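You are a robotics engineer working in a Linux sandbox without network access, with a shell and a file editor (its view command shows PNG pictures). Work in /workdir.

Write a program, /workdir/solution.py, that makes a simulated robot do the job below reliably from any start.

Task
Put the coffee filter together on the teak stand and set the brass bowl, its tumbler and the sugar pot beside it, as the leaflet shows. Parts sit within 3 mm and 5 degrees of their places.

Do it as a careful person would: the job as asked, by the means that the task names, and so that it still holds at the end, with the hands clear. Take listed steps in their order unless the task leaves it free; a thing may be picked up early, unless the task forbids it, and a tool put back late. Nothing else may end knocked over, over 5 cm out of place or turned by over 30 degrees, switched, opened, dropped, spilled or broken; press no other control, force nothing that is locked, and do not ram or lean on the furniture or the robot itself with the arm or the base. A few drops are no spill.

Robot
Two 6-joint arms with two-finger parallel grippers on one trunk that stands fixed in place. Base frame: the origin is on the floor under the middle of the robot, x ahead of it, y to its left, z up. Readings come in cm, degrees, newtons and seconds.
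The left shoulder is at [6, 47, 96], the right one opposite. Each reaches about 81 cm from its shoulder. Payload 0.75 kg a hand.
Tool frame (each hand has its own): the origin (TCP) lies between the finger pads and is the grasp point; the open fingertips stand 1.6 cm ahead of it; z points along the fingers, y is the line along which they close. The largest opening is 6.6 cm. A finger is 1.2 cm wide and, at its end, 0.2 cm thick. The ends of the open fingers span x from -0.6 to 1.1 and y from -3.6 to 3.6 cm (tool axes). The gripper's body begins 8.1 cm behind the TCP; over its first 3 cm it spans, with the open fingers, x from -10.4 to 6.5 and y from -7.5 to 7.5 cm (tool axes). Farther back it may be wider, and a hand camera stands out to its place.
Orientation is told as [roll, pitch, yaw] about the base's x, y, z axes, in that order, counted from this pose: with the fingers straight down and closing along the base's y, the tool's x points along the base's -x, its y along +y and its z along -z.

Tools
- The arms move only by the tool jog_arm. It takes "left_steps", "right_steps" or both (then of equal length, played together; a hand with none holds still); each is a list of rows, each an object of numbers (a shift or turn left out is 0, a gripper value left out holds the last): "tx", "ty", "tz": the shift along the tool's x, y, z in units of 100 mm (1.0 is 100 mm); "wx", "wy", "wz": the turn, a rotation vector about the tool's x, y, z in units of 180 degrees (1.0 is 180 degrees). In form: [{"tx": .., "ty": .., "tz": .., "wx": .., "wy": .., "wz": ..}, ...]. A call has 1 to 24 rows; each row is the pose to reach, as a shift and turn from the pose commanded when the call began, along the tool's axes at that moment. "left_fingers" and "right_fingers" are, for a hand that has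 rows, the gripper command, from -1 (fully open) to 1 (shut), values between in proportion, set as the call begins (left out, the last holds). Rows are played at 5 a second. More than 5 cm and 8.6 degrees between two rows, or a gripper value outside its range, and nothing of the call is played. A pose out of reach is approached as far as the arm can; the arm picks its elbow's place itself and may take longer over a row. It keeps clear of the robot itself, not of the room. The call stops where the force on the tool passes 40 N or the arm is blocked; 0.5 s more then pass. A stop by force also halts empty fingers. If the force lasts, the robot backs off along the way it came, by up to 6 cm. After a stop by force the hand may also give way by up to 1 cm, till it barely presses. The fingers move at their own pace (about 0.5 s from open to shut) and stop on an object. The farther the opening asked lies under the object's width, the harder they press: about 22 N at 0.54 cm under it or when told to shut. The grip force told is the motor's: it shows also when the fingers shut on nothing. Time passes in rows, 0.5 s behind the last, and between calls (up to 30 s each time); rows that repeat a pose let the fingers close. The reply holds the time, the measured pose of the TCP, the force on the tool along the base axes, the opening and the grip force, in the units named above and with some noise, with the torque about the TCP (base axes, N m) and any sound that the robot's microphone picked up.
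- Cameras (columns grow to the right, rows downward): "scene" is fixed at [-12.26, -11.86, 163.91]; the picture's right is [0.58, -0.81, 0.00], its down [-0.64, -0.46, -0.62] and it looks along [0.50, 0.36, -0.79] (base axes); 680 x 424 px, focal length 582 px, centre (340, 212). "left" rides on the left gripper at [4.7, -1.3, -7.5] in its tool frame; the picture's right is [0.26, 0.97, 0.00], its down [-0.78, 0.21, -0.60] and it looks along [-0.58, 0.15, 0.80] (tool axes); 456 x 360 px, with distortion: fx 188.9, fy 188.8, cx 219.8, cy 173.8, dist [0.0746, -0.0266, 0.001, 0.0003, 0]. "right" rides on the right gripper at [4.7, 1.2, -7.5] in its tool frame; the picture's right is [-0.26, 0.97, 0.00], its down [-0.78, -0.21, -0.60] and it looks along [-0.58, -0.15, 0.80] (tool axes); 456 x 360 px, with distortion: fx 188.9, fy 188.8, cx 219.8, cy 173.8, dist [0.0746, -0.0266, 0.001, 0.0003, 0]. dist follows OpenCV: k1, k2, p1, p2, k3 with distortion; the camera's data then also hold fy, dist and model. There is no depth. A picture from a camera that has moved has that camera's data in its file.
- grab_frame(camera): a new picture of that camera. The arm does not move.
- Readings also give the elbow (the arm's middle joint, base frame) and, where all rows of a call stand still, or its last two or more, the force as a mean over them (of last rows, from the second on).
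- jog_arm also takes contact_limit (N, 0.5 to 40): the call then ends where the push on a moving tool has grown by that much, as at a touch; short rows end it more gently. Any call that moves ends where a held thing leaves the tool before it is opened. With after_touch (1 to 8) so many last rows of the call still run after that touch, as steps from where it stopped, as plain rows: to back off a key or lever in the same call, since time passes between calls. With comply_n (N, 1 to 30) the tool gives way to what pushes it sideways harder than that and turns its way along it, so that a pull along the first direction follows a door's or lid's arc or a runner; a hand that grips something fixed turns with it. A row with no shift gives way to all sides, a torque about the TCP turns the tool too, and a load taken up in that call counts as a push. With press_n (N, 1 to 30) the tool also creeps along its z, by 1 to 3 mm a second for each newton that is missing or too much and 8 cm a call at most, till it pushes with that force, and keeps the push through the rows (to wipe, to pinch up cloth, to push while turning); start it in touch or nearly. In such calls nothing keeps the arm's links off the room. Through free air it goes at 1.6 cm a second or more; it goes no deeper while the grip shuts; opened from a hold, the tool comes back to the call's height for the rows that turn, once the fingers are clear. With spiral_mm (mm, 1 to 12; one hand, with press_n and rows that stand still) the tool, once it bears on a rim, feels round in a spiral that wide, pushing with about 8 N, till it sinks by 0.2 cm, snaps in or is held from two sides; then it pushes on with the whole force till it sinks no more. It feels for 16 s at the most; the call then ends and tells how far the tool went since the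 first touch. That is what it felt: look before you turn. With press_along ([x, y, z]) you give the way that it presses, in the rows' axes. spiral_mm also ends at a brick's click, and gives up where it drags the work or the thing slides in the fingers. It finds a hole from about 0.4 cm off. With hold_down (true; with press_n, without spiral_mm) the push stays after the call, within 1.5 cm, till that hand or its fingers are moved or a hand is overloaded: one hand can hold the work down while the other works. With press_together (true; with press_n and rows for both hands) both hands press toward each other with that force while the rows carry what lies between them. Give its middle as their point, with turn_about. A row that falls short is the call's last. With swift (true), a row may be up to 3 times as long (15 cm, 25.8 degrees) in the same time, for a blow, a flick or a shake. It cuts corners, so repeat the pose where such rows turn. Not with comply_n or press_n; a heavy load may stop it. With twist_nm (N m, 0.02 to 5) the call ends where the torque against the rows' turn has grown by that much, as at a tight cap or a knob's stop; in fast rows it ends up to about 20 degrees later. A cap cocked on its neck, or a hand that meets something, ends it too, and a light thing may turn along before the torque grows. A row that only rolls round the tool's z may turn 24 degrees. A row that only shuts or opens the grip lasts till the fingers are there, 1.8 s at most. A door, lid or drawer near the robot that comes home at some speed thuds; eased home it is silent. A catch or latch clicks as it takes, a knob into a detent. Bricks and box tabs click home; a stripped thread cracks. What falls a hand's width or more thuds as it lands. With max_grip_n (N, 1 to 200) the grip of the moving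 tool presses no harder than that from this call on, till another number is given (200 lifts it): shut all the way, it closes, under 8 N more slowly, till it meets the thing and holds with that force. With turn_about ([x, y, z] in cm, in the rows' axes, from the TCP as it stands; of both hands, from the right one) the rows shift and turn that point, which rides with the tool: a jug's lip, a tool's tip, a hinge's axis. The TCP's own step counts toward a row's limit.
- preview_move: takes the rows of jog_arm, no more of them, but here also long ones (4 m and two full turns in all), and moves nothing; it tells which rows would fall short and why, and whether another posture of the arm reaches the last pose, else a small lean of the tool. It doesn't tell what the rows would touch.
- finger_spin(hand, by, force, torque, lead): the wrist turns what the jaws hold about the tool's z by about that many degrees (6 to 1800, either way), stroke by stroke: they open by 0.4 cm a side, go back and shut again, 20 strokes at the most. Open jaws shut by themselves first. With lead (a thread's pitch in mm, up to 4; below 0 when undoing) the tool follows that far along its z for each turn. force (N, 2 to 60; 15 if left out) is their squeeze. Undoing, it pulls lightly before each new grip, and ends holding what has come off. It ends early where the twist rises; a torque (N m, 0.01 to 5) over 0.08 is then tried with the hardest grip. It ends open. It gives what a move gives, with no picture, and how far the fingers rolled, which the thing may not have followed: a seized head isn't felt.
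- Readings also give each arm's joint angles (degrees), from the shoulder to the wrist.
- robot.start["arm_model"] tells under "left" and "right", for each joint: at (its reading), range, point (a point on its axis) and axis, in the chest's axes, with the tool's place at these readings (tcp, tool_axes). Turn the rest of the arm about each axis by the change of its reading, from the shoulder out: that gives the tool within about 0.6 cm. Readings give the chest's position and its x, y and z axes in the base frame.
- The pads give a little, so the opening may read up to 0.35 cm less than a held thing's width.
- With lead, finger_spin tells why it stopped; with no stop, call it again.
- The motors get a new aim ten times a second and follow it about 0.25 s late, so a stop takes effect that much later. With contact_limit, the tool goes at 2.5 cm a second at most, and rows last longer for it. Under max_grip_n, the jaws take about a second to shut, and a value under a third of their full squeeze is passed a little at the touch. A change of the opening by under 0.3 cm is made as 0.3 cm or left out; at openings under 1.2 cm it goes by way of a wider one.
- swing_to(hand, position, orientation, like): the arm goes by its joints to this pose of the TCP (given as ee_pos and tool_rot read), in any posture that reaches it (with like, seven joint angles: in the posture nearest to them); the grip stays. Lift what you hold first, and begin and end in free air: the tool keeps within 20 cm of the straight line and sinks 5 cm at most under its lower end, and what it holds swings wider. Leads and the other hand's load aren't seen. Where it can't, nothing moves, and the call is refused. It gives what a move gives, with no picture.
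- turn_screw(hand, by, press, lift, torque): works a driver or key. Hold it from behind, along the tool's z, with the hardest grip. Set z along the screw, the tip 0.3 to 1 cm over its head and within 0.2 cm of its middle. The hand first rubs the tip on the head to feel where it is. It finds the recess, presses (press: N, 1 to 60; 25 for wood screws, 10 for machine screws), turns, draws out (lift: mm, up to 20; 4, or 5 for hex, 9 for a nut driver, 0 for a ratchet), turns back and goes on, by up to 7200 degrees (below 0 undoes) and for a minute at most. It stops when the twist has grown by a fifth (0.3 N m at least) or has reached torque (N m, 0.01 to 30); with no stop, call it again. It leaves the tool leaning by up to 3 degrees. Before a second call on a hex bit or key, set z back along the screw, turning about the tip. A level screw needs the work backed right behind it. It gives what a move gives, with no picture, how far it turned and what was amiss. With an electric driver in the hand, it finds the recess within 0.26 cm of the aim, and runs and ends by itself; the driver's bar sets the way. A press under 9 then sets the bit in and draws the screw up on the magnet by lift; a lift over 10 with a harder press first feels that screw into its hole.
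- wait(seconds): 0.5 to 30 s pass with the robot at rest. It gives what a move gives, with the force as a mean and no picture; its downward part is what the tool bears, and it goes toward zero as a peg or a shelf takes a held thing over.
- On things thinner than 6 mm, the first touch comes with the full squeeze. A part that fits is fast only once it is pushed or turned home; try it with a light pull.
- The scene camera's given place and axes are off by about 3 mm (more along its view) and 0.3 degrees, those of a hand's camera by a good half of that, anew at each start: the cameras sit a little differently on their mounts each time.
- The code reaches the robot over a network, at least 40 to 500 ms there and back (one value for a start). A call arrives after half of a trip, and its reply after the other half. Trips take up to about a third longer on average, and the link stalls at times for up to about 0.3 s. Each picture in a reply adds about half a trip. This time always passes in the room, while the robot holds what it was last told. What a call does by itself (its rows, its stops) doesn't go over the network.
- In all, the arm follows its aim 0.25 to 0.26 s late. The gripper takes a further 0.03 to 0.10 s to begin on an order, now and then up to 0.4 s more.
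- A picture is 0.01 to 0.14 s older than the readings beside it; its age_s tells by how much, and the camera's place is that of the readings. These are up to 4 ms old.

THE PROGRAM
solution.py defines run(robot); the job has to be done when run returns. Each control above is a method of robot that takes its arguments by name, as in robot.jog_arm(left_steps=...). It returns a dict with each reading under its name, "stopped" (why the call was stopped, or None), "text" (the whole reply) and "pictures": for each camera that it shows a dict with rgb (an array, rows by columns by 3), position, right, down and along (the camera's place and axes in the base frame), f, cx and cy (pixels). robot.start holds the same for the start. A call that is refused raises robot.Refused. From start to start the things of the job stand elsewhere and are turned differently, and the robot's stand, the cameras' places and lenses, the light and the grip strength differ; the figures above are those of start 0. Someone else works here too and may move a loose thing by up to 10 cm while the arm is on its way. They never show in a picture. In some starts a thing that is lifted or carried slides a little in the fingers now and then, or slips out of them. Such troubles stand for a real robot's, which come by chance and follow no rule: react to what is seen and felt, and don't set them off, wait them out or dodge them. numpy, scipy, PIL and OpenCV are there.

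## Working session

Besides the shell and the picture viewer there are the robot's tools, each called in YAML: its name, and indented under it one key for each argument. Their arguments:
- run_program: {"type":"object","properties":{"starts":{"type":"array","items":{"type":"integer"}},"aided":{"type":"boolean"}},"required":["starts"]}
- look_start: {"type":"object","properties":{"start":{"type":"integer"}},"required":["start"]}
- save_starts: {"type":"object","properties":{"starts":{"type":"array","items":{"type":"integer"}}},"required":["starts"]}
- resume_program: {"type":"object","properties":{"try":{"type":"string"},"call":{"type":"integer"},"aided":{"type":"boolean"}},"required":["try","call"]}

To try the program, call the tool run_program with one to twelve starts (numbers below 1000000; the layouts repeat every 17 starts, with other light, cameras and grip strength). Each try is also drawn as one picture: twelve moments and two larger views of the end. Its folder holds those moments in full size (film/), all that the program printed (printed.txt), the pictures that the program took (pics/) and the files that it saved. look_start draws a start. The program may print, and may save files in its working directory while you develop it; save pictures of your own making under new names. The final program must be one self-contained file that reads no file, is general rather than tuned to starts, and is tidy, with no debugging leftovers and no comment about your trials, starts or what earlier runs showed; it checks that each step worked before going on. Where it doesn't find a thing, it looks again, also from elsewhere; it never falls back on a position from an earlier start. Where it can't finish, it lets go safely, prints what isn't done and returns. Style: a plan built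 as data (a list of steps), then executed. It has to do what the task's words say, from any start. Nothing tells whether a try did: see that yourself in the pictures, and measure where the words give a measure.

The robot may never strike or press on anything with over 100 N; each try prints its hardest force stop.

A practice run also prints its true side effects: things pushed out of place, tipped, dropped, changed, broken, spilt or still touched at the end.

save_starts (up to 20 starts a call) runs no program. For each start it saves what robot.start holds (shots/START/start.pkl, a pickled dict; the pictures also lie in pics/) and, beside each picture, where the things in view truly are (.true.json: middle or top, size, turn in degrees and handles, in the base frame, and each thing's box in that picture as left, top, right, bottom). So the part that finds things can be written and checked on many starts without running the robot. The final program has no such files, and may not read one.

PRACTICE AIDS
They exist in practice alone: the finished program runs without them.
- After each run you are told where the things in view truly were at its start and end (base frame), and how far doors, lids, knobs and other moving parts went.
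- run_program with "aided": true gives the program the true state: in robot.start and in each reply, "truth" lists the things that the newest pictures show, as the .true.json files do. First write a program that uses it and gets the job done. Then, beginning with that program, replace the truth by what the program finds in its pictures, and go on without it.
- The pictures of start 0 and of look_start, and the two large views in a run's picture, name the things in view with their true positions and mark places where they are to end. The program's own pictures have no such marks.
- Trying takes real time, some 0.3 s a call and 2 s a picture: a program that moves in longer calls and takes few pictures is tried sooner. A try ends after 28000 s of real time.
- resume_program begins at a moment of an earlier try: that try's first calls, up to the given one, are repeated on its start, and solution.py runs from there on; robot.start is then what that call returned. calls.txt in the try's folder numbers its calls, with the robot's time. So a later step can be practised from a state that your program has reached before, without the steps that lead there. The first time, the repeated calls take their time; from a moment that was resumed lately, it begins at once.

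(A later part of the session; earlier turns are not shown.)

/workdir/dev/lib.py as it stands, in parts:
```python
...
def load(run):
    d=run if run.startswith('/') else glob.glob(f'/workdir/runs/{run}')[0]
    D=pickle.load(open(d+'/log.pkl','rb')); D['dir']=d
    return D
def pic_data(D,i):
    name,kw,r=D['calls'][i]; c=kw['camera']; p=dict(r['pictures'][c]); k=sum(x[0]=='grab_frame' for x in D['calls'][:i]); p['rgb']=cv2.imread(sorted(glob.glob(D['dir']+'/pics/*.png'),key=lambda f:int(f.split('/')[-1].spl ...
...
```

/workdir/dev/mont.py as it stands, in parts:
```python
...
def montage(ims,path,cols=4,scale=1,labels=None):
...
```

```bash
cd /workdir && cat runs/010_start4/notes.txt | tail -n +20; cd dev; python rp.py 010_start4 60 999 | cut -c1-170
```

```text
load [0.61 0.58 0.52] [ 61 144  36] [45.55 11.59 81.91] 0.11 [3.1  0.06 4.97] 5.64
seat [-0.03  0.02 -0.05] [ 0.08  0.05 -0.09] [ 0.08  0.07 -0.09]
placed upper pot [0.7  0.83] [ 29 144] [ 0.03 -0.05 -0.13] 0.66
grasp 0.44 left [ 29.81  12.01  79.96   0.   -15.     4.09]
sight plunger [0.71 0.79] [80 58] [30.   12.2  76.03]
sight plunger [0.66 0.78] [83 59] [30.04 12.22 76.06]
at grasp [-0.06 -0.02 -0.08]
opening 1.23
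load [0.   0.78] [ 0 46] [29.98 12.13 78.02] 0.55 [ 1.15 -0.    3.64] 1.23
load [0.75 0.67 0.8 ] [189  46  64] [45.22 11.46 91.86] 2.48 [ 1.15 -0.01  3.7 ] 1.23
load [0.72 0.73 0.78] [183  47  55] [45.44 11.53 89.54] 1.35 [ 1.17 -0.01  3.75] 1.23
load [0.67 0.   0.57] [160   0  61] [45.72 11.36 85.13] 0.33 [ 1.17 -0.01  3.75] 1.23
seat [-0.03 -0.02 -0.04] [ 0.19 -0.18  0.15] [-0.03 -0.09  0.12]
placed plunger [0.72 0.  ] [188   0] [-0.03 -0.09  0.12] 0.0
grasp 0.48 left [ 32.99   0.67  79.33   0.   -15.     0.25]
sight lid [0.58 0.49] [157  81] [33.14  0.82 76.01]
sight lid [0.59 0.72] [163  81] [33.36  0.85 75.94]
at grasp [-0.08  0.02 -0.02]
opening 1.65
load [0.4  0.73] [18 50] [33.49  1.24 77.67] 1.5 [0.64 0.05 3.23] 1.65
load [0.73 0.77 0.56] [59 50 42] [45.68 11.6  91.55] 0.92 [0.66 0.03 3.16] 1.62
load [0.69 0.77 0.  ] [64 50  0] [45.72 11.51 89.56] 0.52 [0.64 0.03 3.15] 1.62
load [0.68 0.67 0.  ] [69 49  0] [45.63 11.45 88.17] 2.05 [0.56 0.03 3.19] 1.62
seat [-0.01 -0.04  0.  ] [-0.06 -0.05  0.  ] [ 0.03 -0.01 -0.03]
placed lid [0.72 0.77] [39 81] [-0.09 -0.04 -0.26] 6.64
grasp 0.26 right [ 44.77 -22.37  79.66   8.   -10.   -13.91]
sight brass bowl [0.48 0.65] [ 44 143] [ 45.04 -17.99  76.  ]
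sight brass bowl [0.36 0.67] [ 38 156] [ 45.03 -17.99  76.  ]
at grasp [0.   0.04 0.09]
opening 0.6
load [0.34 0.32] [ 26 108] [ 45.49 -17.97  76.5 ] 2.41 [0.92 3.35 5.44] 0.54
load [0.67 0.53] [ 71 116] [45.38  1.42 80.32] 7.85 [0.99 2.68 5.73] 0.54
load [0.6  0.59] [ 69 114] [45.34  1.69 78.08] 2.01 [0.91 2.55 5.48] 0.51
load [0.46 0.66] [ 76 112] [45.59  1.91 77.35] 0.55 [0.9  2.47 5.36] 0.51
seat [-0.01 -0.06 -0.24] [0.09 0.03 0.26] [ 0.05 -0.06  0.35]
load [0.6  0.64] [ 55 113] [45.6   2.01 78.16] 0.39 [0.88 2.48 5.39] 0.51
load [0.48 0.65] [ 74 113] [45.57  2.05 77.38] 0.24 [0.89 2.47 5.38] 0.51
seat [-0.04  0.04  0.04] [0.12 0.06 0.36] [0.03 0.08 0.38]
placed brass bowl [0.67 0.61] [ 84 203] [ 0.14  0.15 -0.03] 0.1
grasp 0.37 right [ 34.26 -11.19  83.05   5.   -10.     4.41]
sight brass tumbler [0.68 0.55] [152 149] [33.71 -8.26 76.02]
sight brass tumbler [0.6  0.49] [121 131] [33.68 -8.29 76.03]
at grasp [0.05 0.05 0.08]
opening 0.57
load [0.65 0.51] [38 84] [34.1  -8.06 77.  ] 1.51 [1.37 2.02 8.41] 0.51
load [0.73 0.48 0.55] [116  87 120] [46.06  2.31 83.89] 1.28 [1.17 2.13 8.8 ] 0.51
load [0.63 0.5  0.67] [ 70  86 101] [46.08  2.07 78.06] 2.71 [0.85 2.13 8.76] 0.51
load [0.65 0.5  0.68] [71 86 96] [45.95  2.19 77.4 ] 1.38 [0.69 2.23 8.82] 0.51
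seat [0.05 0.04 0.32] [0.1  0.09 0.18] [0.46 0.27 0.11]
load [0.67 0.51 0.13] [67 87 96] [45.59  2.03 77.46] 0.75 [0.74 2.35 8.97] 0.51
load [0.68 0.48 0.15] [69 87 90] [45.45  2.27 77.21] 2.1 [0.88 2.53 9.05] 0.51
seat [0.01 0.   0.11] [-0.01  0.14  0.01] [-0.05  0.35 -0.08]
placed brass tumbler [0.7  0.54] [113 152] [-0.52 -0.59  0.32] 1.09
grasp 0.78 right [ 32.6  -18.68  79.17   0.   -15.    -2.91]
sight sugar pot [0.53 0.76] [ 8 69] [ 32.64 -18.67  76.  ]
sight sugar pot [0.27 0.79] [ 4 69] [ 32.62 -18.57  76.  ]
at grasp [ 0.05 -0.02  0.04]
opening 5.1
load [0.   0.67] [ 0 69] [ 32.8  -18.57  77.99] 0.97 [ 0.98 -0.    3.02] 5.1
load [0.52 0.7 ] [44 69] [45.48 -7.79 80.65] 0.29 [0.96 0.   3.03] 5.1
load [0.68 0.79] [33 69] [45.47 -7.51 78.3 ] 0.31 [0.98 0.01 3.03] 5.1
load [0.68 0.78] [32 69] [45.58 -7.61 77.07] 0.26 [0.99 0.   3.03] 5.1
seat [-0.1  -0.15  0.03] [ 0.05 -0.08  0.08] [ 0.06 -0.08  0.07]
placed sugar pot [0.65 0.74] [55 69] [-0.02 -0.13 -0.07] 0.18grasp 1.44 left [ 45.17  21.85  80.72   0.   -25.    47.01]
sight lower pot [0.38 0.65] [  4 144] [45.07 21.5  75.99]
sight lower pot [0.51 0.69] [  7 144] [45.07 21.49 75.99]
at grasp [-0.01 -0.11 -0.04]
opening 5.67
load [0.64 0.74] [ 13 144] [45.03 21.51 77.69] 0.67 [2.01 0.06 4.2 ] 5.67
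load [0.64 0.67] [ 97 144] [45.37 11.65 80.19] 1.09 [2.12 0.04 4.19] 5.67
load [0.58 0.68] [ 83 144] [45.52 11.51 78.15] 0.31 [2.11 0.05 4.2 ] 5.67
load [0.5  0.69] [ 73 144] [45.52 11.56 76.94] 0.45 [2.12 0.06 4.19] 5.67
seat [-0.04  0.03 -0.02] [-0.06  0.03 -0.07] [-0.04  0.09 -0.06]
placed lower pot [0.63 0.75] [ 78 144] [-0.08  0.01 -0.08] 0.41
grasp 1.94 left [ 30.5   22.84  81.94   0.   -30.    45.02]
sight upper pot [0.6  0.75] [ 31 144] [30.4  22.18 76.  ]
sight upper pot [0.71 0.7 ] [ 26 144] [30.4  22.22 76.  ]
at grasp [-0.01 -0.05 -0.02]
opening 5.64
load [0.66 0.66] [ 20 144] [30.33 22.29 77.97] 0.53 [3.11 0.07 4.94] 5.64
load [0.64 0.53 0.54] [ 54 144  43] [45.37 11.59 85.41] 0.25 [3.1  0.06 4.97] 5.64
# 60 [0.63 0.57 0.66] [ 59 144  45]  upper pot err [ 0.18 -0.1  -0.1 ] tilt 0.2/1 lower pot err [ 0.12 -0.05 -0.  ] tilt 0.0/0
load [0.63 0.57 0.66] [ 59 144  45] [45.43 11.58 83.5 ] 0.2 [3.09 0.06 4.97] 5.64
# 63 [0.61 0.58 0.52] [ 61 144  36]  upper pot err [ 0.18 -0.09 -0.09] tilt 0.1/1 lower pot err [ 0.11 -0.06 -0.  ] tilt 0.0/0
load [0.61 0.58 0.52] [ 61 144  36] [45.55 11.59 81.91] 0.11 [3.1  0.06 4.97] 5.64
seat [-0.03  0.02 -0.05] [ 0.08  0.05 -0.09] [ 0.08  0.07 -0.09]
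# 67 [0.7  0.83] [ 29 144]  upper pot err [ 0.07 -0.07 -0.13] tilt 0.7/0
placed upper pot [0.7  0.83] [ 29 144] [ 0.03 -0.05 -0.13] 0.66
grasp 0.44 left [ 29.81  12.01  79.96   0.   -15.     4.09]
# 69 [0.71 0.79] [80 58]  plunger err [ 0.24 -0.    0.  ] tilt 0.0/0
sight plunger [0.71 0.79] [80 58] [30.   12.2  76.03]
# 71 [0.66 0.78] [83 59]  plunger err [0.28 0.02 0.03] tilt 0.0/0
sight plunger [0.66 0.78] [83 59] [30.04 12.22 76.06]
at grasp [-0.06 -0.02 -0.08]
opening 1.23
# 77 [0.   0.78] [ 0 46]  plunger err [ 0.2  -0.08  0.1 ] tilt 0.5/0
load [0.   0.78] [ 0 46] [29.98 12.13 78.02] 0.55 [ 1.15 -0.    3.64] 1.23
# 79 [0.75 0.67 0.8 ] [189  46  64]  plunger err [-0.02 -0.09  0.14] tilt 2.5/1 upper pot err [ 0.07 -0.07 -0.  ] tilt 0.0/0
load [0.75 0.67 0.8 ] [189  46  64] [45.22 11.46 91.86] 2.48 [ 1.15 -0.01  3.7 ] 1.23
# 81 [0.72 0.73 0.78] [183  47  55]  plunger err [ 0.11 -0.07  0.12] tilt 1.3/3 upper pot err [ 0.1  -0.07 -0.01] tilt 0.0/0
load [0.72 0.73 0.78] [183  47  55] [45.44 11.53 89.54] 1.35 [ 1.17 -0.01  3.75] 1.23
# 85 [0.67 0.   0.57] [160   0  61]  plunger err [0.06 0.   0.1 ] tilt 0.3/1 upper pot err [ 0.19 -0.11  0.01] tilt 0.0/1
load [0.67 0.   0.57] [160   0  61] [45.72 11.36 85.13] 0.33 [ 1.17 -0.01  3.75] 1.23
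seat [-0.03 -0.02 -0.04] [ 0.19 -0.18  0.15] [-0.03 -0.09  0.12]
# 89 [0.72 0.  ] [188   0]  plunger err [ 0.17 -0.11  0.1 ] tilt 0.0/0
placed plunger [0.72 0.  ] [188   0] [-0.03 -0.09  0.12] 0.0
grasp 0.48 left [ 32.99   0.67  79.33   0.   -15.     0.25]
# 91 [0.58 0.49] [157  81]  lid err [-0.1  -0.08  0.06] tilt 0.0/0
sight lid [0.58 0.49] [157  81] [33.14  0.82 76.01]
# 94 [0.59 0.72] [163  81]  lid err [ 0.12 -0.05 -0.01] tilt 0.0/0
sight lid [0.59 0.72] [163  81] [33.36  0.85 75.94]
at grasp [-0.08  0.02 -0.02]
opening 1.65
# 102 [0.4  0.73] [18 50]  lid err [ 0.14  0.01 -0.18] tilt 1.5/1
load [0.4  0.73] [18 50] [33.49  1.24 77.67] 1.5 [0.64 0.05 3.23] 1.65
# 104 [0.73 0.77 0.56] [59 50 42]  lid err [ 0.34 -0.06 -0.3 ] tilt 0.9/1 upper pot err [ 0.14 -0.11 -0.  ] tilt 0.0/0
load [0.73 0.77 0.56] [59 50 42] [45.68 11.6  91.55] 0.92 [0.66 0.03 3.16] 1.62
# 106 [0.69 0.77 0.  ] [64 50  0]  lid err [ 0.25 -0.06 -0.29] tilt 0.5/0 upper pot err [ 0.14 -0.11 -0.  ] tilt 0.0/0
load [0.69 0.77 0.  ] [64 50  0] [45.72 11.51 89.56] 0.52 [0.64 0.03 3.15] 1.62
# 112 [0.68 0.67 0.  ] [69 49  0]  lid err [ 0.33 -0.04 -0.28] tilt 2.1/3 upper pot err [ 0.24 -0.01 -0.  ] tilt 0.0/0
load [0.68 0.67 0.  ] [69 49  0] [45.63 11.45 88.17] 2.05 [0.56 0.03 3.19] 1.62
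seat [-0.01 -0.04  0.  ] [-0.06 -0.05  0.  ] [ 0.03 -0.01 -0.03]
# 116 [0.72 0.77] [39 81]  lid err [ 0.03 -0.13 -0.32] tilt 6.6/0
placed lid [0.72 0.77] [39 81] [-0.09 -0.04 -0.26] 6.64
grasp 0.26 right [ 44.77 -22.37  79.66   8.   -10.   -13.91]
# 121 [0.48 0.65] [ 44 143]  brass bowl err [0.05 0.04 0.  ] tilt 0.0/0
sight brass bowl [0.48 0.65] [ 44 143] [ 45.04 -17.99  76.  ]
# 123 [0.36 0.67] [ 38 156]  brass bowl err [ 0.04  0.04 -0.  ] tilt 0.0/0
sight brass bowl [0.36 0.67] [ 38 156] [ 45.03 -17.99  76.  ]
at grasp [0.   0.04 0.09]
opening 0.6
# 130 [0.34 0.32] [ 26 108]  brass bowl err [ 0.35  0.83 -0.3 ] tilt 2.4/13
load [0.34 0.32] [ 26 108] [ 45.49 -17.97  76.5 ] 2.41 [0.92 3.35 5.44] 0.54
# 132 [0.67 0.53] [ 71 116]  brass bowl err [ 0.36  0.5  -0.8 ] tilt 7.9/11
load [0.67 0.53] [ 71 116] [45.38  1.42 80.32] 7.85 [0.99 2.68 5.73] 0.54
# 135 [0.6  0.59] [ 69 114]  brass bowl err [ 0.2   0.39 -0.42] tilt 2.0/4
load [0.6  0.59] [ 69 114] [45.34  1.69 78.08] 2.01 [0.91 2.55 5.48] 0.51
# 143 [0.46 0.66] [ 76 112]  brass bowl err [ 0.15  0.36 -0.35] tilt 0.5/2
load [0.46 0.66] [ 76 112] [45.59  1.91 77.35] 0.55 [0.9  2.47 5.36] 0.51
seat [-0.01 -0.06 -0.24] [0.09 0.03 0.26] [ 0.05 -0.06  0.35]
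# 145 [0.6  0.64] [ 55 113]  brass bowl err [ 0.25  0.45 -0.34] tilt 0.4/2
load [0.6  0.64] [ 55 113] [45.6   2.01 78.16] 0.39 [0.88 2.48 5.39] 0.51
# 153 [0.48 0.65] [ 74 113]  brass bowl err [ 0.22  0.38 -0.32] tilt 0.2/1
load [0.48 0.65] [ 74 113] [45.57  2.05 77.38] 0.24 [0.89 2.47 5.38] 0.51
seat [-0.04  0.04  0.04] [0.12 0.06 0.36] [0.03 0.08 0.38]
# 157 [0.67 0.61] [ 84 203]  brass bowl err [ 0.04  0.05 -0.03] tilt 0.1/0
placed brass bowl [0.67 0.61] [ 84 203] [ 0.14  0.15 -0.03] 0.1
grasp 0.37 right [ 34.26 -11.19  83.05   5.   -10.     4.41]
# 159 [0.68 0.55] [152 149]  brass tumbler err [0.1  0.14 0.02] tilt 0.0/0
sight brass tumbler [0.68 0.55] [152 149] [33.71 -8.26 76.02]
# 162 [0.6  0.49] [121 131]  brass tumbler err [0.07 0.12 0.03] tilt 0.0/0
sight brass tumbler [0.6  0.49] [121 131] [33.68 -8.29 76.03]
at grasp [0.05 0.05 0.08]
opening 0.57
# 169 [0.65 0.51] [38 84]  brass tumbler err [ 0.23  0.93 -0.9 ] tilt 1.5/8
load [0.65 0.51] [38 84] [34.1  -8.06 77.  ] 1.51 [1.37 2.02 8.41] 0.51
# 171 [0.73 0.48 0.55] [116  87 120]  brass tumbler err [ 0.74  0.92 -1.21] tilt 1.3/6 brass bowl err [ 0.02  0.06 -0.01] tilt 0.0/0
load [0.73 0.48 0.55] [116  87 120] [46.06  2.31 83.89] 1.28 [1.17 2.13 8.8 ] 0.51
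# 174 [0.63 0.5  0.67] [ 70  86 101]  brass tumbler err [ 0.88  0.85 -1.15] tilt 2.7/7 brass bowl err [ 0.09  0.07 -0.01] tilt 0.0/0
load [0.63 0.5  0.67] [ 70  86 101] [46.08  2.07 78.06] 2.71 [0.85 2.13 8.76] 0.51
# 182 [0.65 0.5  0.68] [71 86 96]  brass tumbler err [ 1.02  0.9  -1.2 ] tilt 1.4/6 brass bowl err [ 0.06  0.05 -0.11] tilt 0.0/2
load [0.65 0.5  0.68] [71 86 96] [45.95  2.19 77.4 ] 1.38 [0.69 2.23 8.82] 0.51
seat [0.05 0.04 0.32] [0.1  0.09 0.18] [0.46 0.27 0.11]
# 184 [0.67 0.51 0.13] [67 87 96]  brass tumbler err [ 0.97  1.02 -1.44] tilt 0.7/7 brass bowl err [ 0.36  0.35 -0.71] tilt 0.0/15
load [0.67 0.51 0.13] [67 87 96] [45.59  2.03 77.46] 0.75 [0.74 2.35 8.97] 0.51
# 188 [0.68 0.48 0.15] [69 87 90]  brass tumbler err [ 0.93  1.17 -1.5 ] tilt 2.1/7 brass bowl err [ 0.46  0.45 -0.91] tilt 0.0/18
load [0.68 0.48 0.15] [69 87 90] [45.45  2.27 77.21] 2.1 [0.88 2.53 9.05] 0.51
seat [0.01 0.   0.11] [-0.01  0.14  0.01] [-0.05  0.35 -0.08]
# 192 [0.7  0.54] [113 152]  brass tumbler err [0.09 0.1  0.21] tilt 1.1/0
placed brass tumbler [0.7  0.54] [113 152] [-0.52 -0.59  0.32] 1.09
grasp 0.78 right [ 32.6  -18.68  79.17   0.   -15.    -2.91]
# 194 [0.53 0.76] [ 8 69]  sugar pot err [0.05 0.03 0.  ] tilt 0.0/0
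sight sugar pot [0.53 0.76] [ 8 69] [ 32.64 -18.67  76.  ]
# 196 [0.27 0.79] [ 4 69]  sugar pot err [0.02 0.13 0.  ] tilt 0.0/0
sight sugar pot [0.27 0.79] [ 4 69] [ 32.62 -18.57  76.  ]
at grasp [ 0.05 -0.02  0.04]
opening 5.1
# 203 [0.   0.67] [ 0 69]  sugar pot err [ 0.18  0.03 -0.01] tilt 1.0/0
load [0.   0.67] [ 0 69] [ 32.8  -18.57  77.99] 0.97 [ 0.98 -0.    3.02] 5.1
# 205 [0.52 0.7 ] [44 69]  sugar pot err [ 0.25  0.14 -0.05] tilt 0.3/1
load [0.52 0.7 ] [44 69] [45.48 -7.79 80.65] 0.29 [0.96 0.   3.03] 5.1
# 207 [0.68 0.79] [33 69]  sugar pot err [ 0.16  0.12 -0.  ] tilt 0.3/1
load [0.68 0.79] [33 69] [45.47 -7.51 78.3 ] 0.31 [0.98 0.01 3.03] 5.1
# 215 [0.68 0.78] [32 69]  sugar pot err [0.15 0.13 0.07] tilt 0.3/1
load [0.68 0.78] [32 69] [45.58 -7.61 77.07] 0.26 [0.99 0.   3.03] 5.1
seat [-0.1  -0.15  0.03] [ 0.05 -0.08  0.08] [ 0.06 -0.08  0.07]
# 219 [0.65 0.74] [55 69]  sugar pot err [ 0.08  0.07 -0.07] tilt 0.2/0
placed sugar pot [0.65 0.74] [55 69] [-0.02 -0.13 -0.07] 0.18
```

View /workdir/runs/010_start4/film.png

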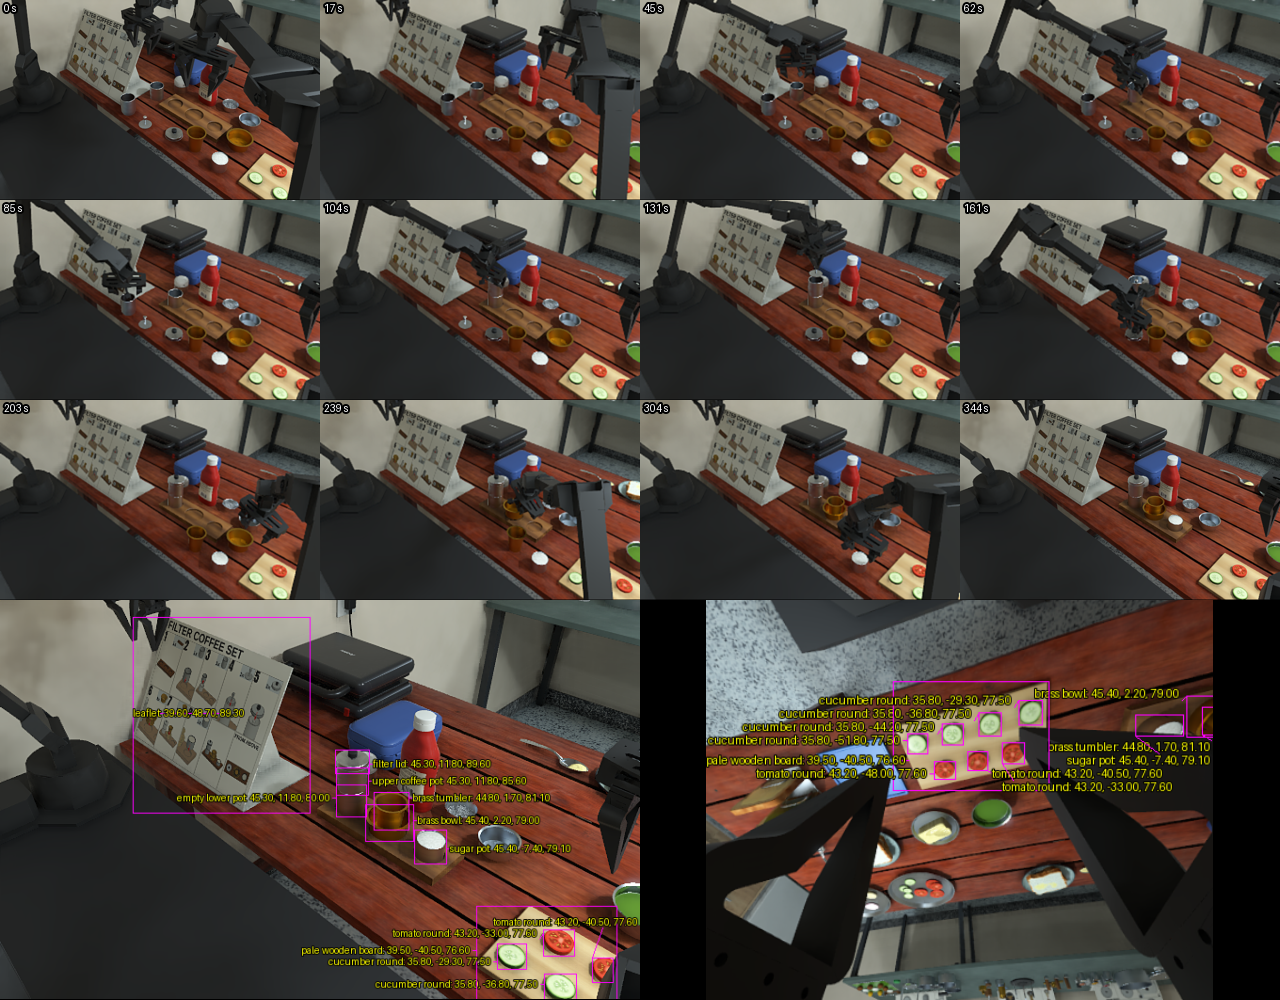

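```bash
cd /workdir/dev; python rp.py 010_start4 121 143 -q -z >/dev/null; cp ../pics/rp.png ../pics/rp1.png; python rp.py 010_start4 159 192 -q -z > /dev/null
```

```text
(no output)
```

View /workdir/pics/rp1.png

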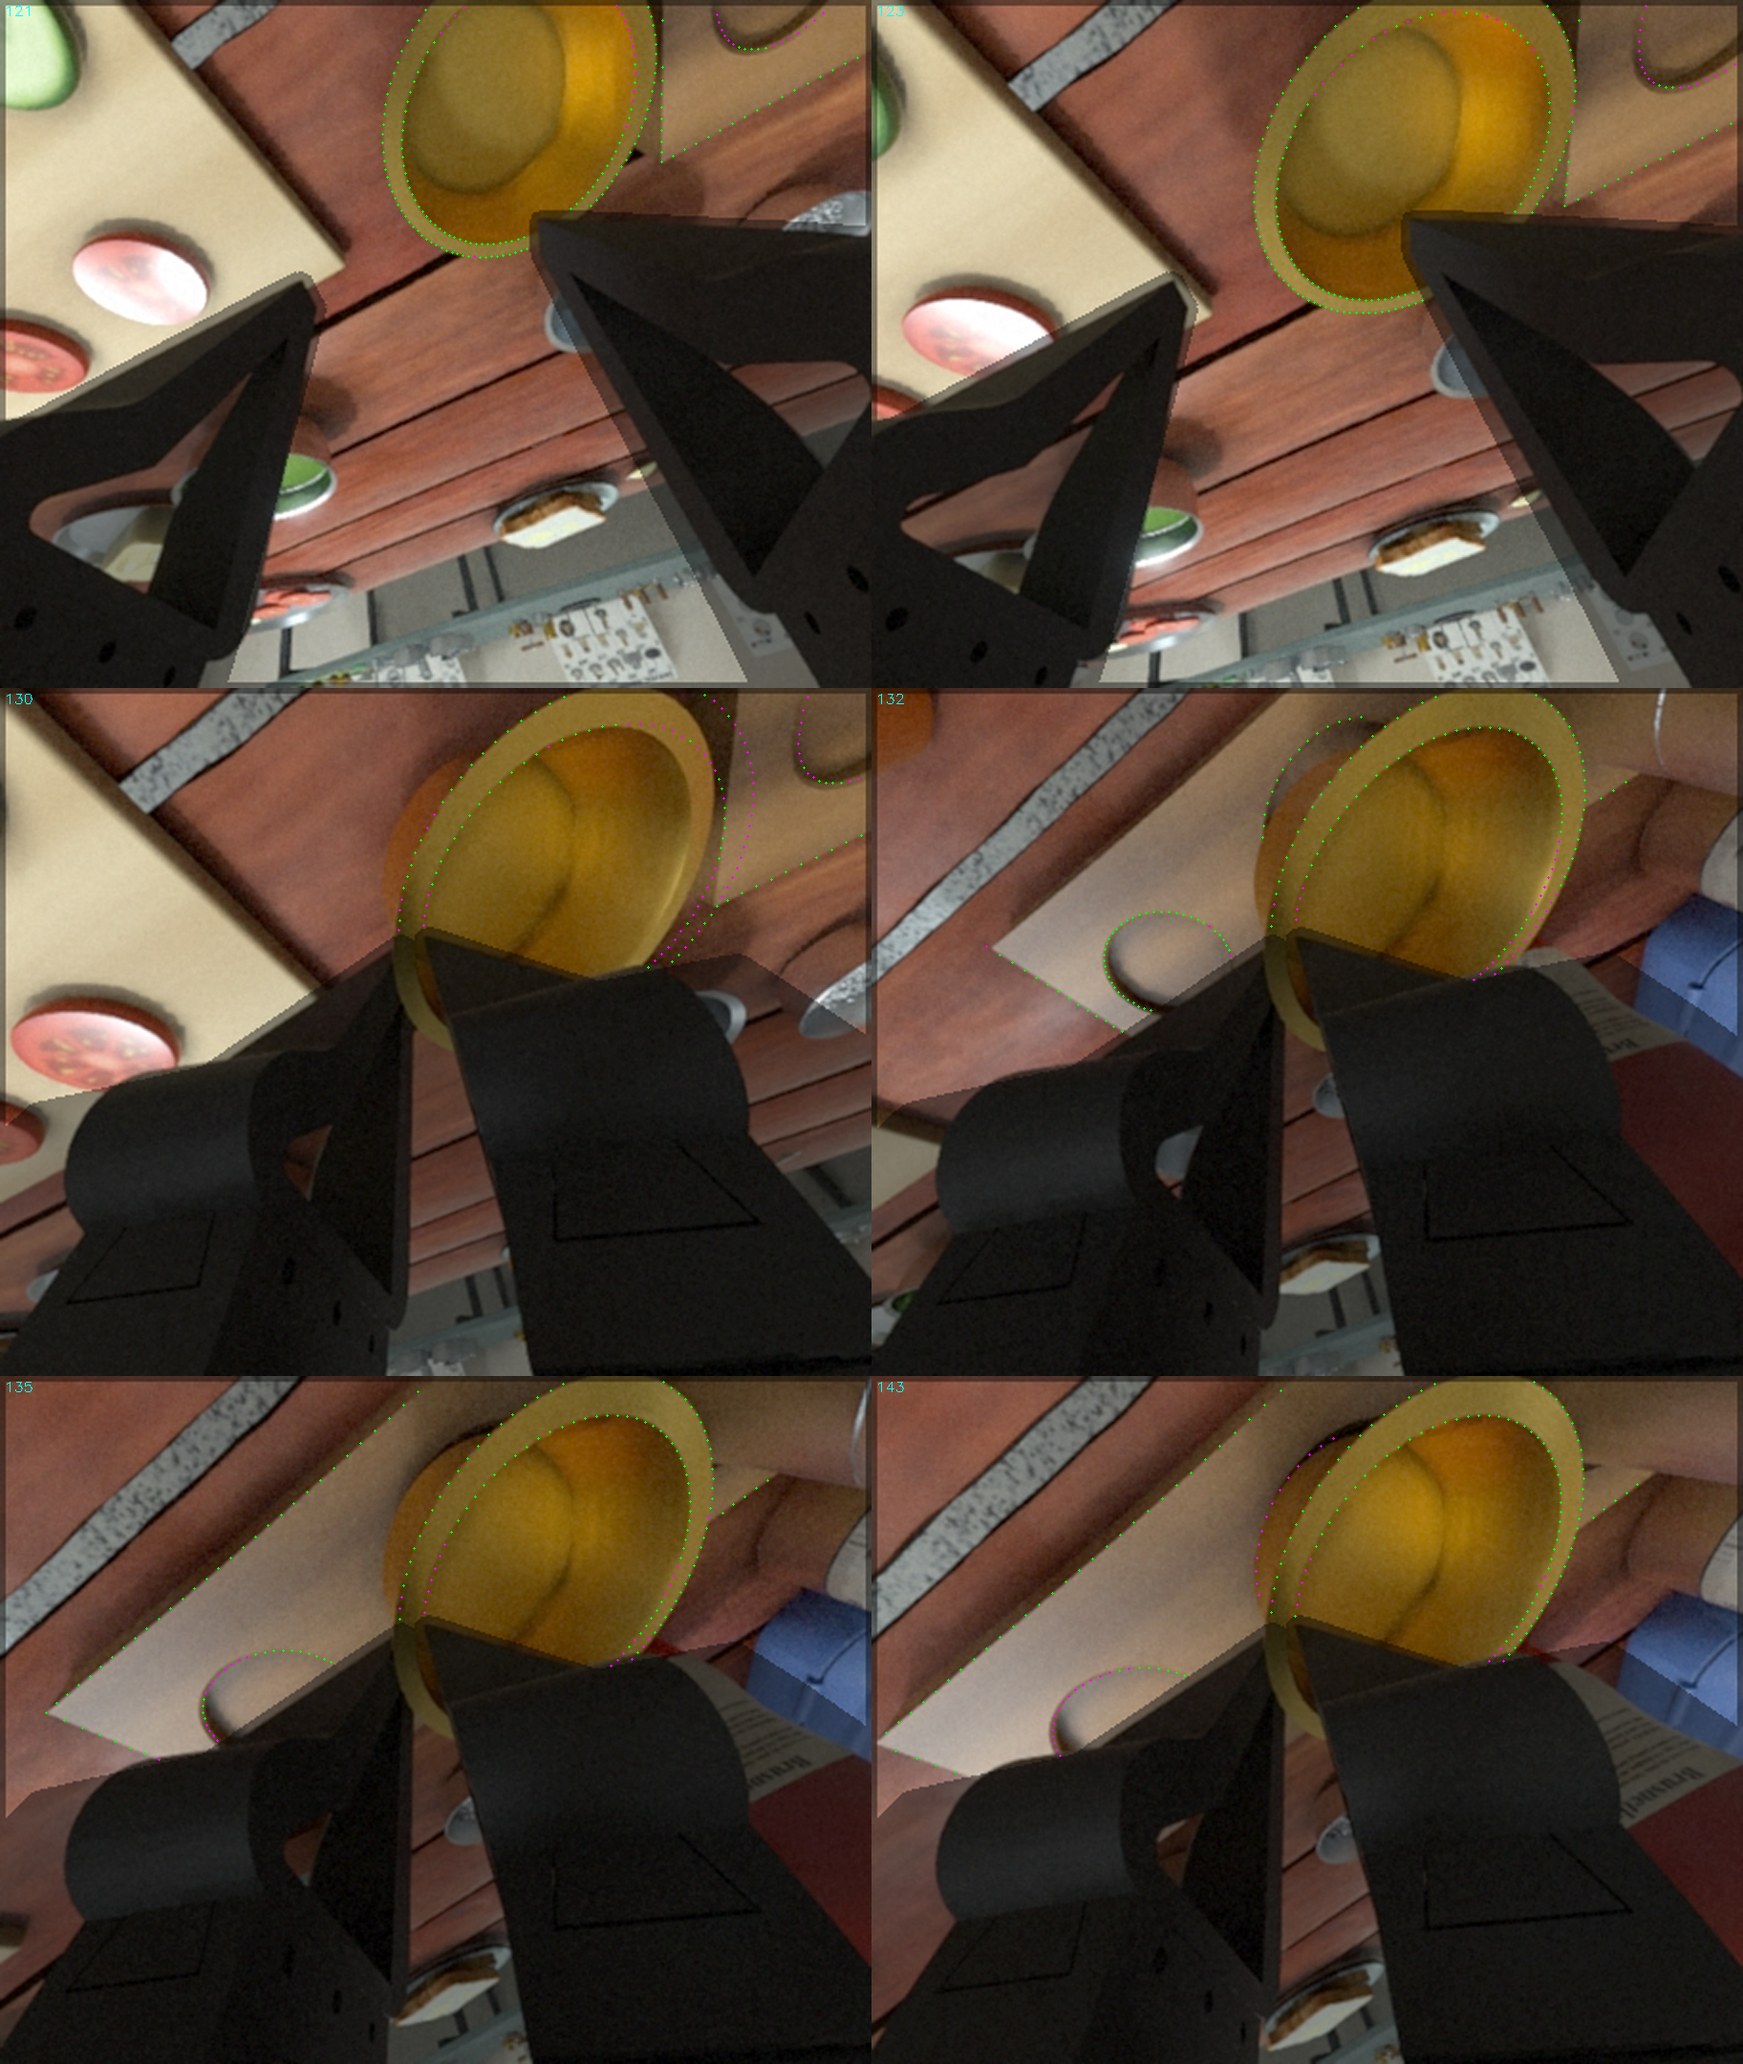

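View /workdir/pics/rp.png

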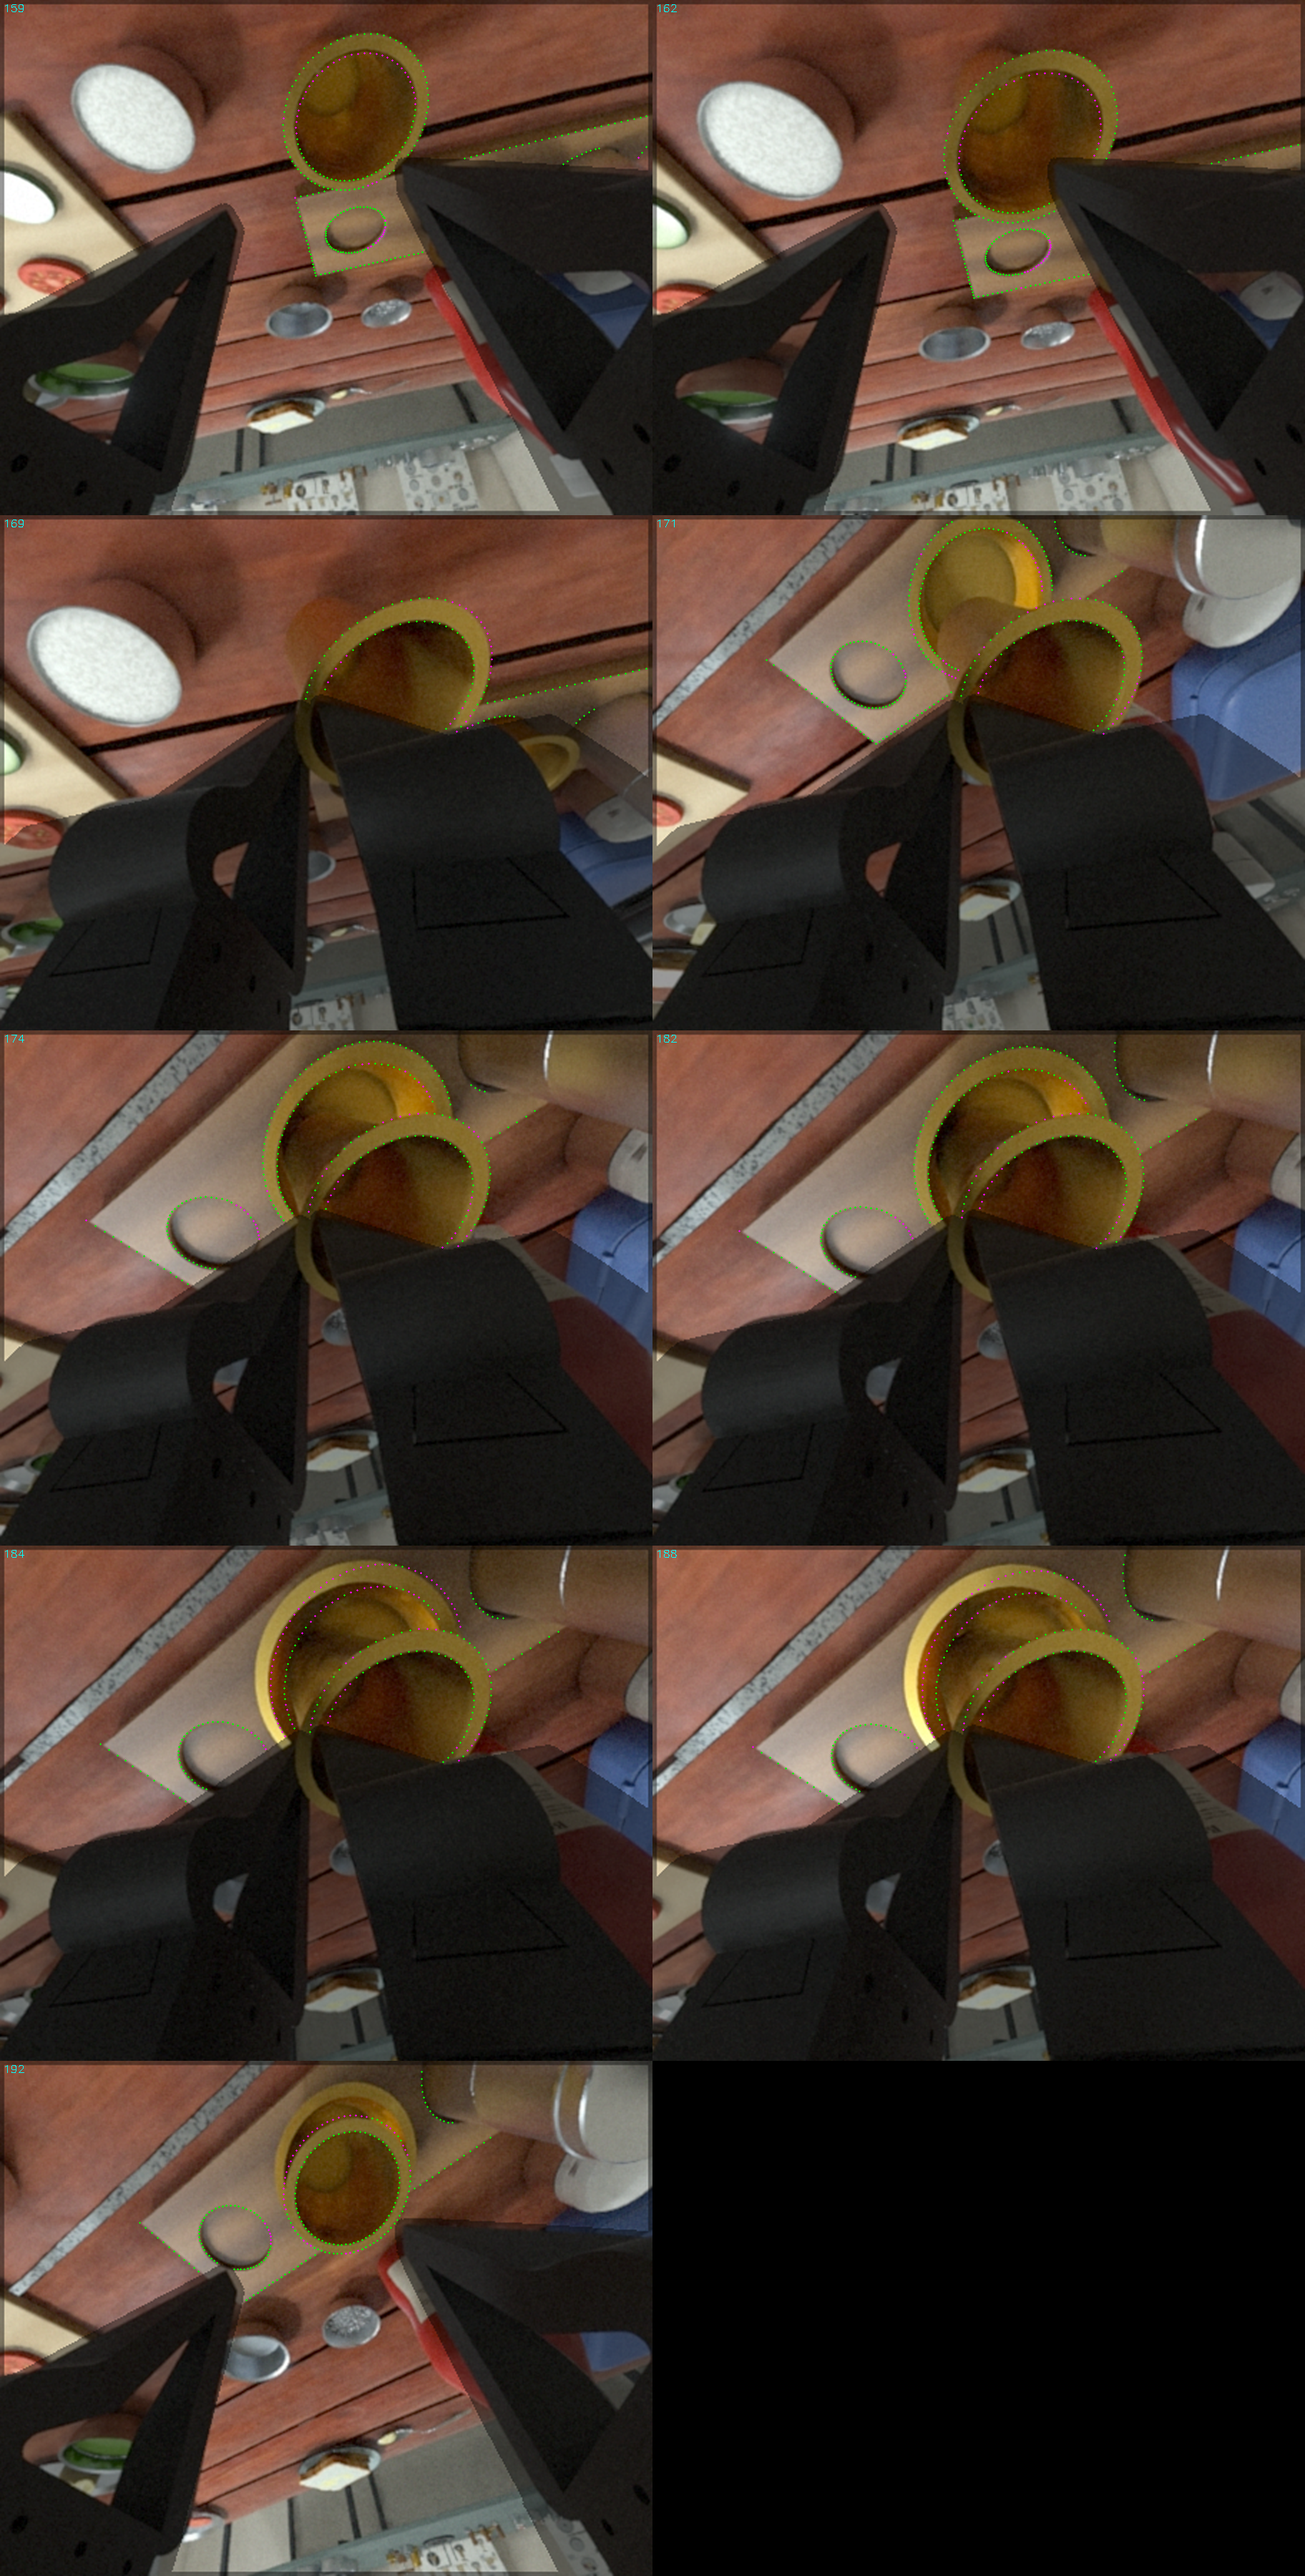

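```bash
cd /workdir/dev; cat mont.py; cat > crop.py <<'E'
"""python crop.py run  call:x0,y0,x1,y1 ... -> pics/crop.png"""
from lib import *
D=load(sys.argv[1]); ims=[]; labels=[]
for a in sys.argv[2:]:
    i,_,b=a.partition(':'); im=pic_data(D,int(i)-1)['rgb']
    if b:
        x0,y0,x1,y1=map(int,b.split(',')); im=im[y0:y1,x0:x1]
    s=min(600/im.shape[1],480/im.shape[0])
    im=cv2.resize(((im/255.)**.6*255).astype('uint8'),None,fx=s,fy=s,interpolation=cv2.INTER_CUBIC)
    o=np.zeros((480,600,3),'uint8'); o[:im.shape[0],:im.shape[1]]=im; ims.append(o); labels.append(i)
montage(ims,'/workdir/pics/crop.png',cols=3 if len(ims)>4 else 2,labels=labels)
E
python crop.py 010_start4 91:90,0,390,240 102:90,0,390,240 104:90,0,390,240 106:90,0,390,240 112:90,0,390,240 116:90,0,390,240
```

```text
import sys,pickle,numpy as np,cv2
sys.path.insert(0,'/workdir/dev')
def montage(ims,path,cols=4,scale=1,labels=None):
    ims=[cv2.resize(i,None,fx=scale,fy=scale,interpolation=cv2.INTER_CUBIC) if scale!=1 else i.copy() for i in ims]
    h=max(i.shape[0] for i in ims);w=max(i.shape[1] for i in ims)
    W=np.zeros((h*((len(ims)+cols-1)//cols),w*cols,3),np.uint8)
    for k,i in enumerate(ims):
        i=np.ascontiguousarray(i)
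        if labels: cv2.putText(i,str(labels[k]),(4,16),0,0.5,(0,255,255),1)
        W[h*(k//cols):h*(k//cols)+i.shape[0],w*(k%cols):w*(k%cols)+i.shape[1]]=i
    cv2.imwrite(path,W[...,::-1])
```

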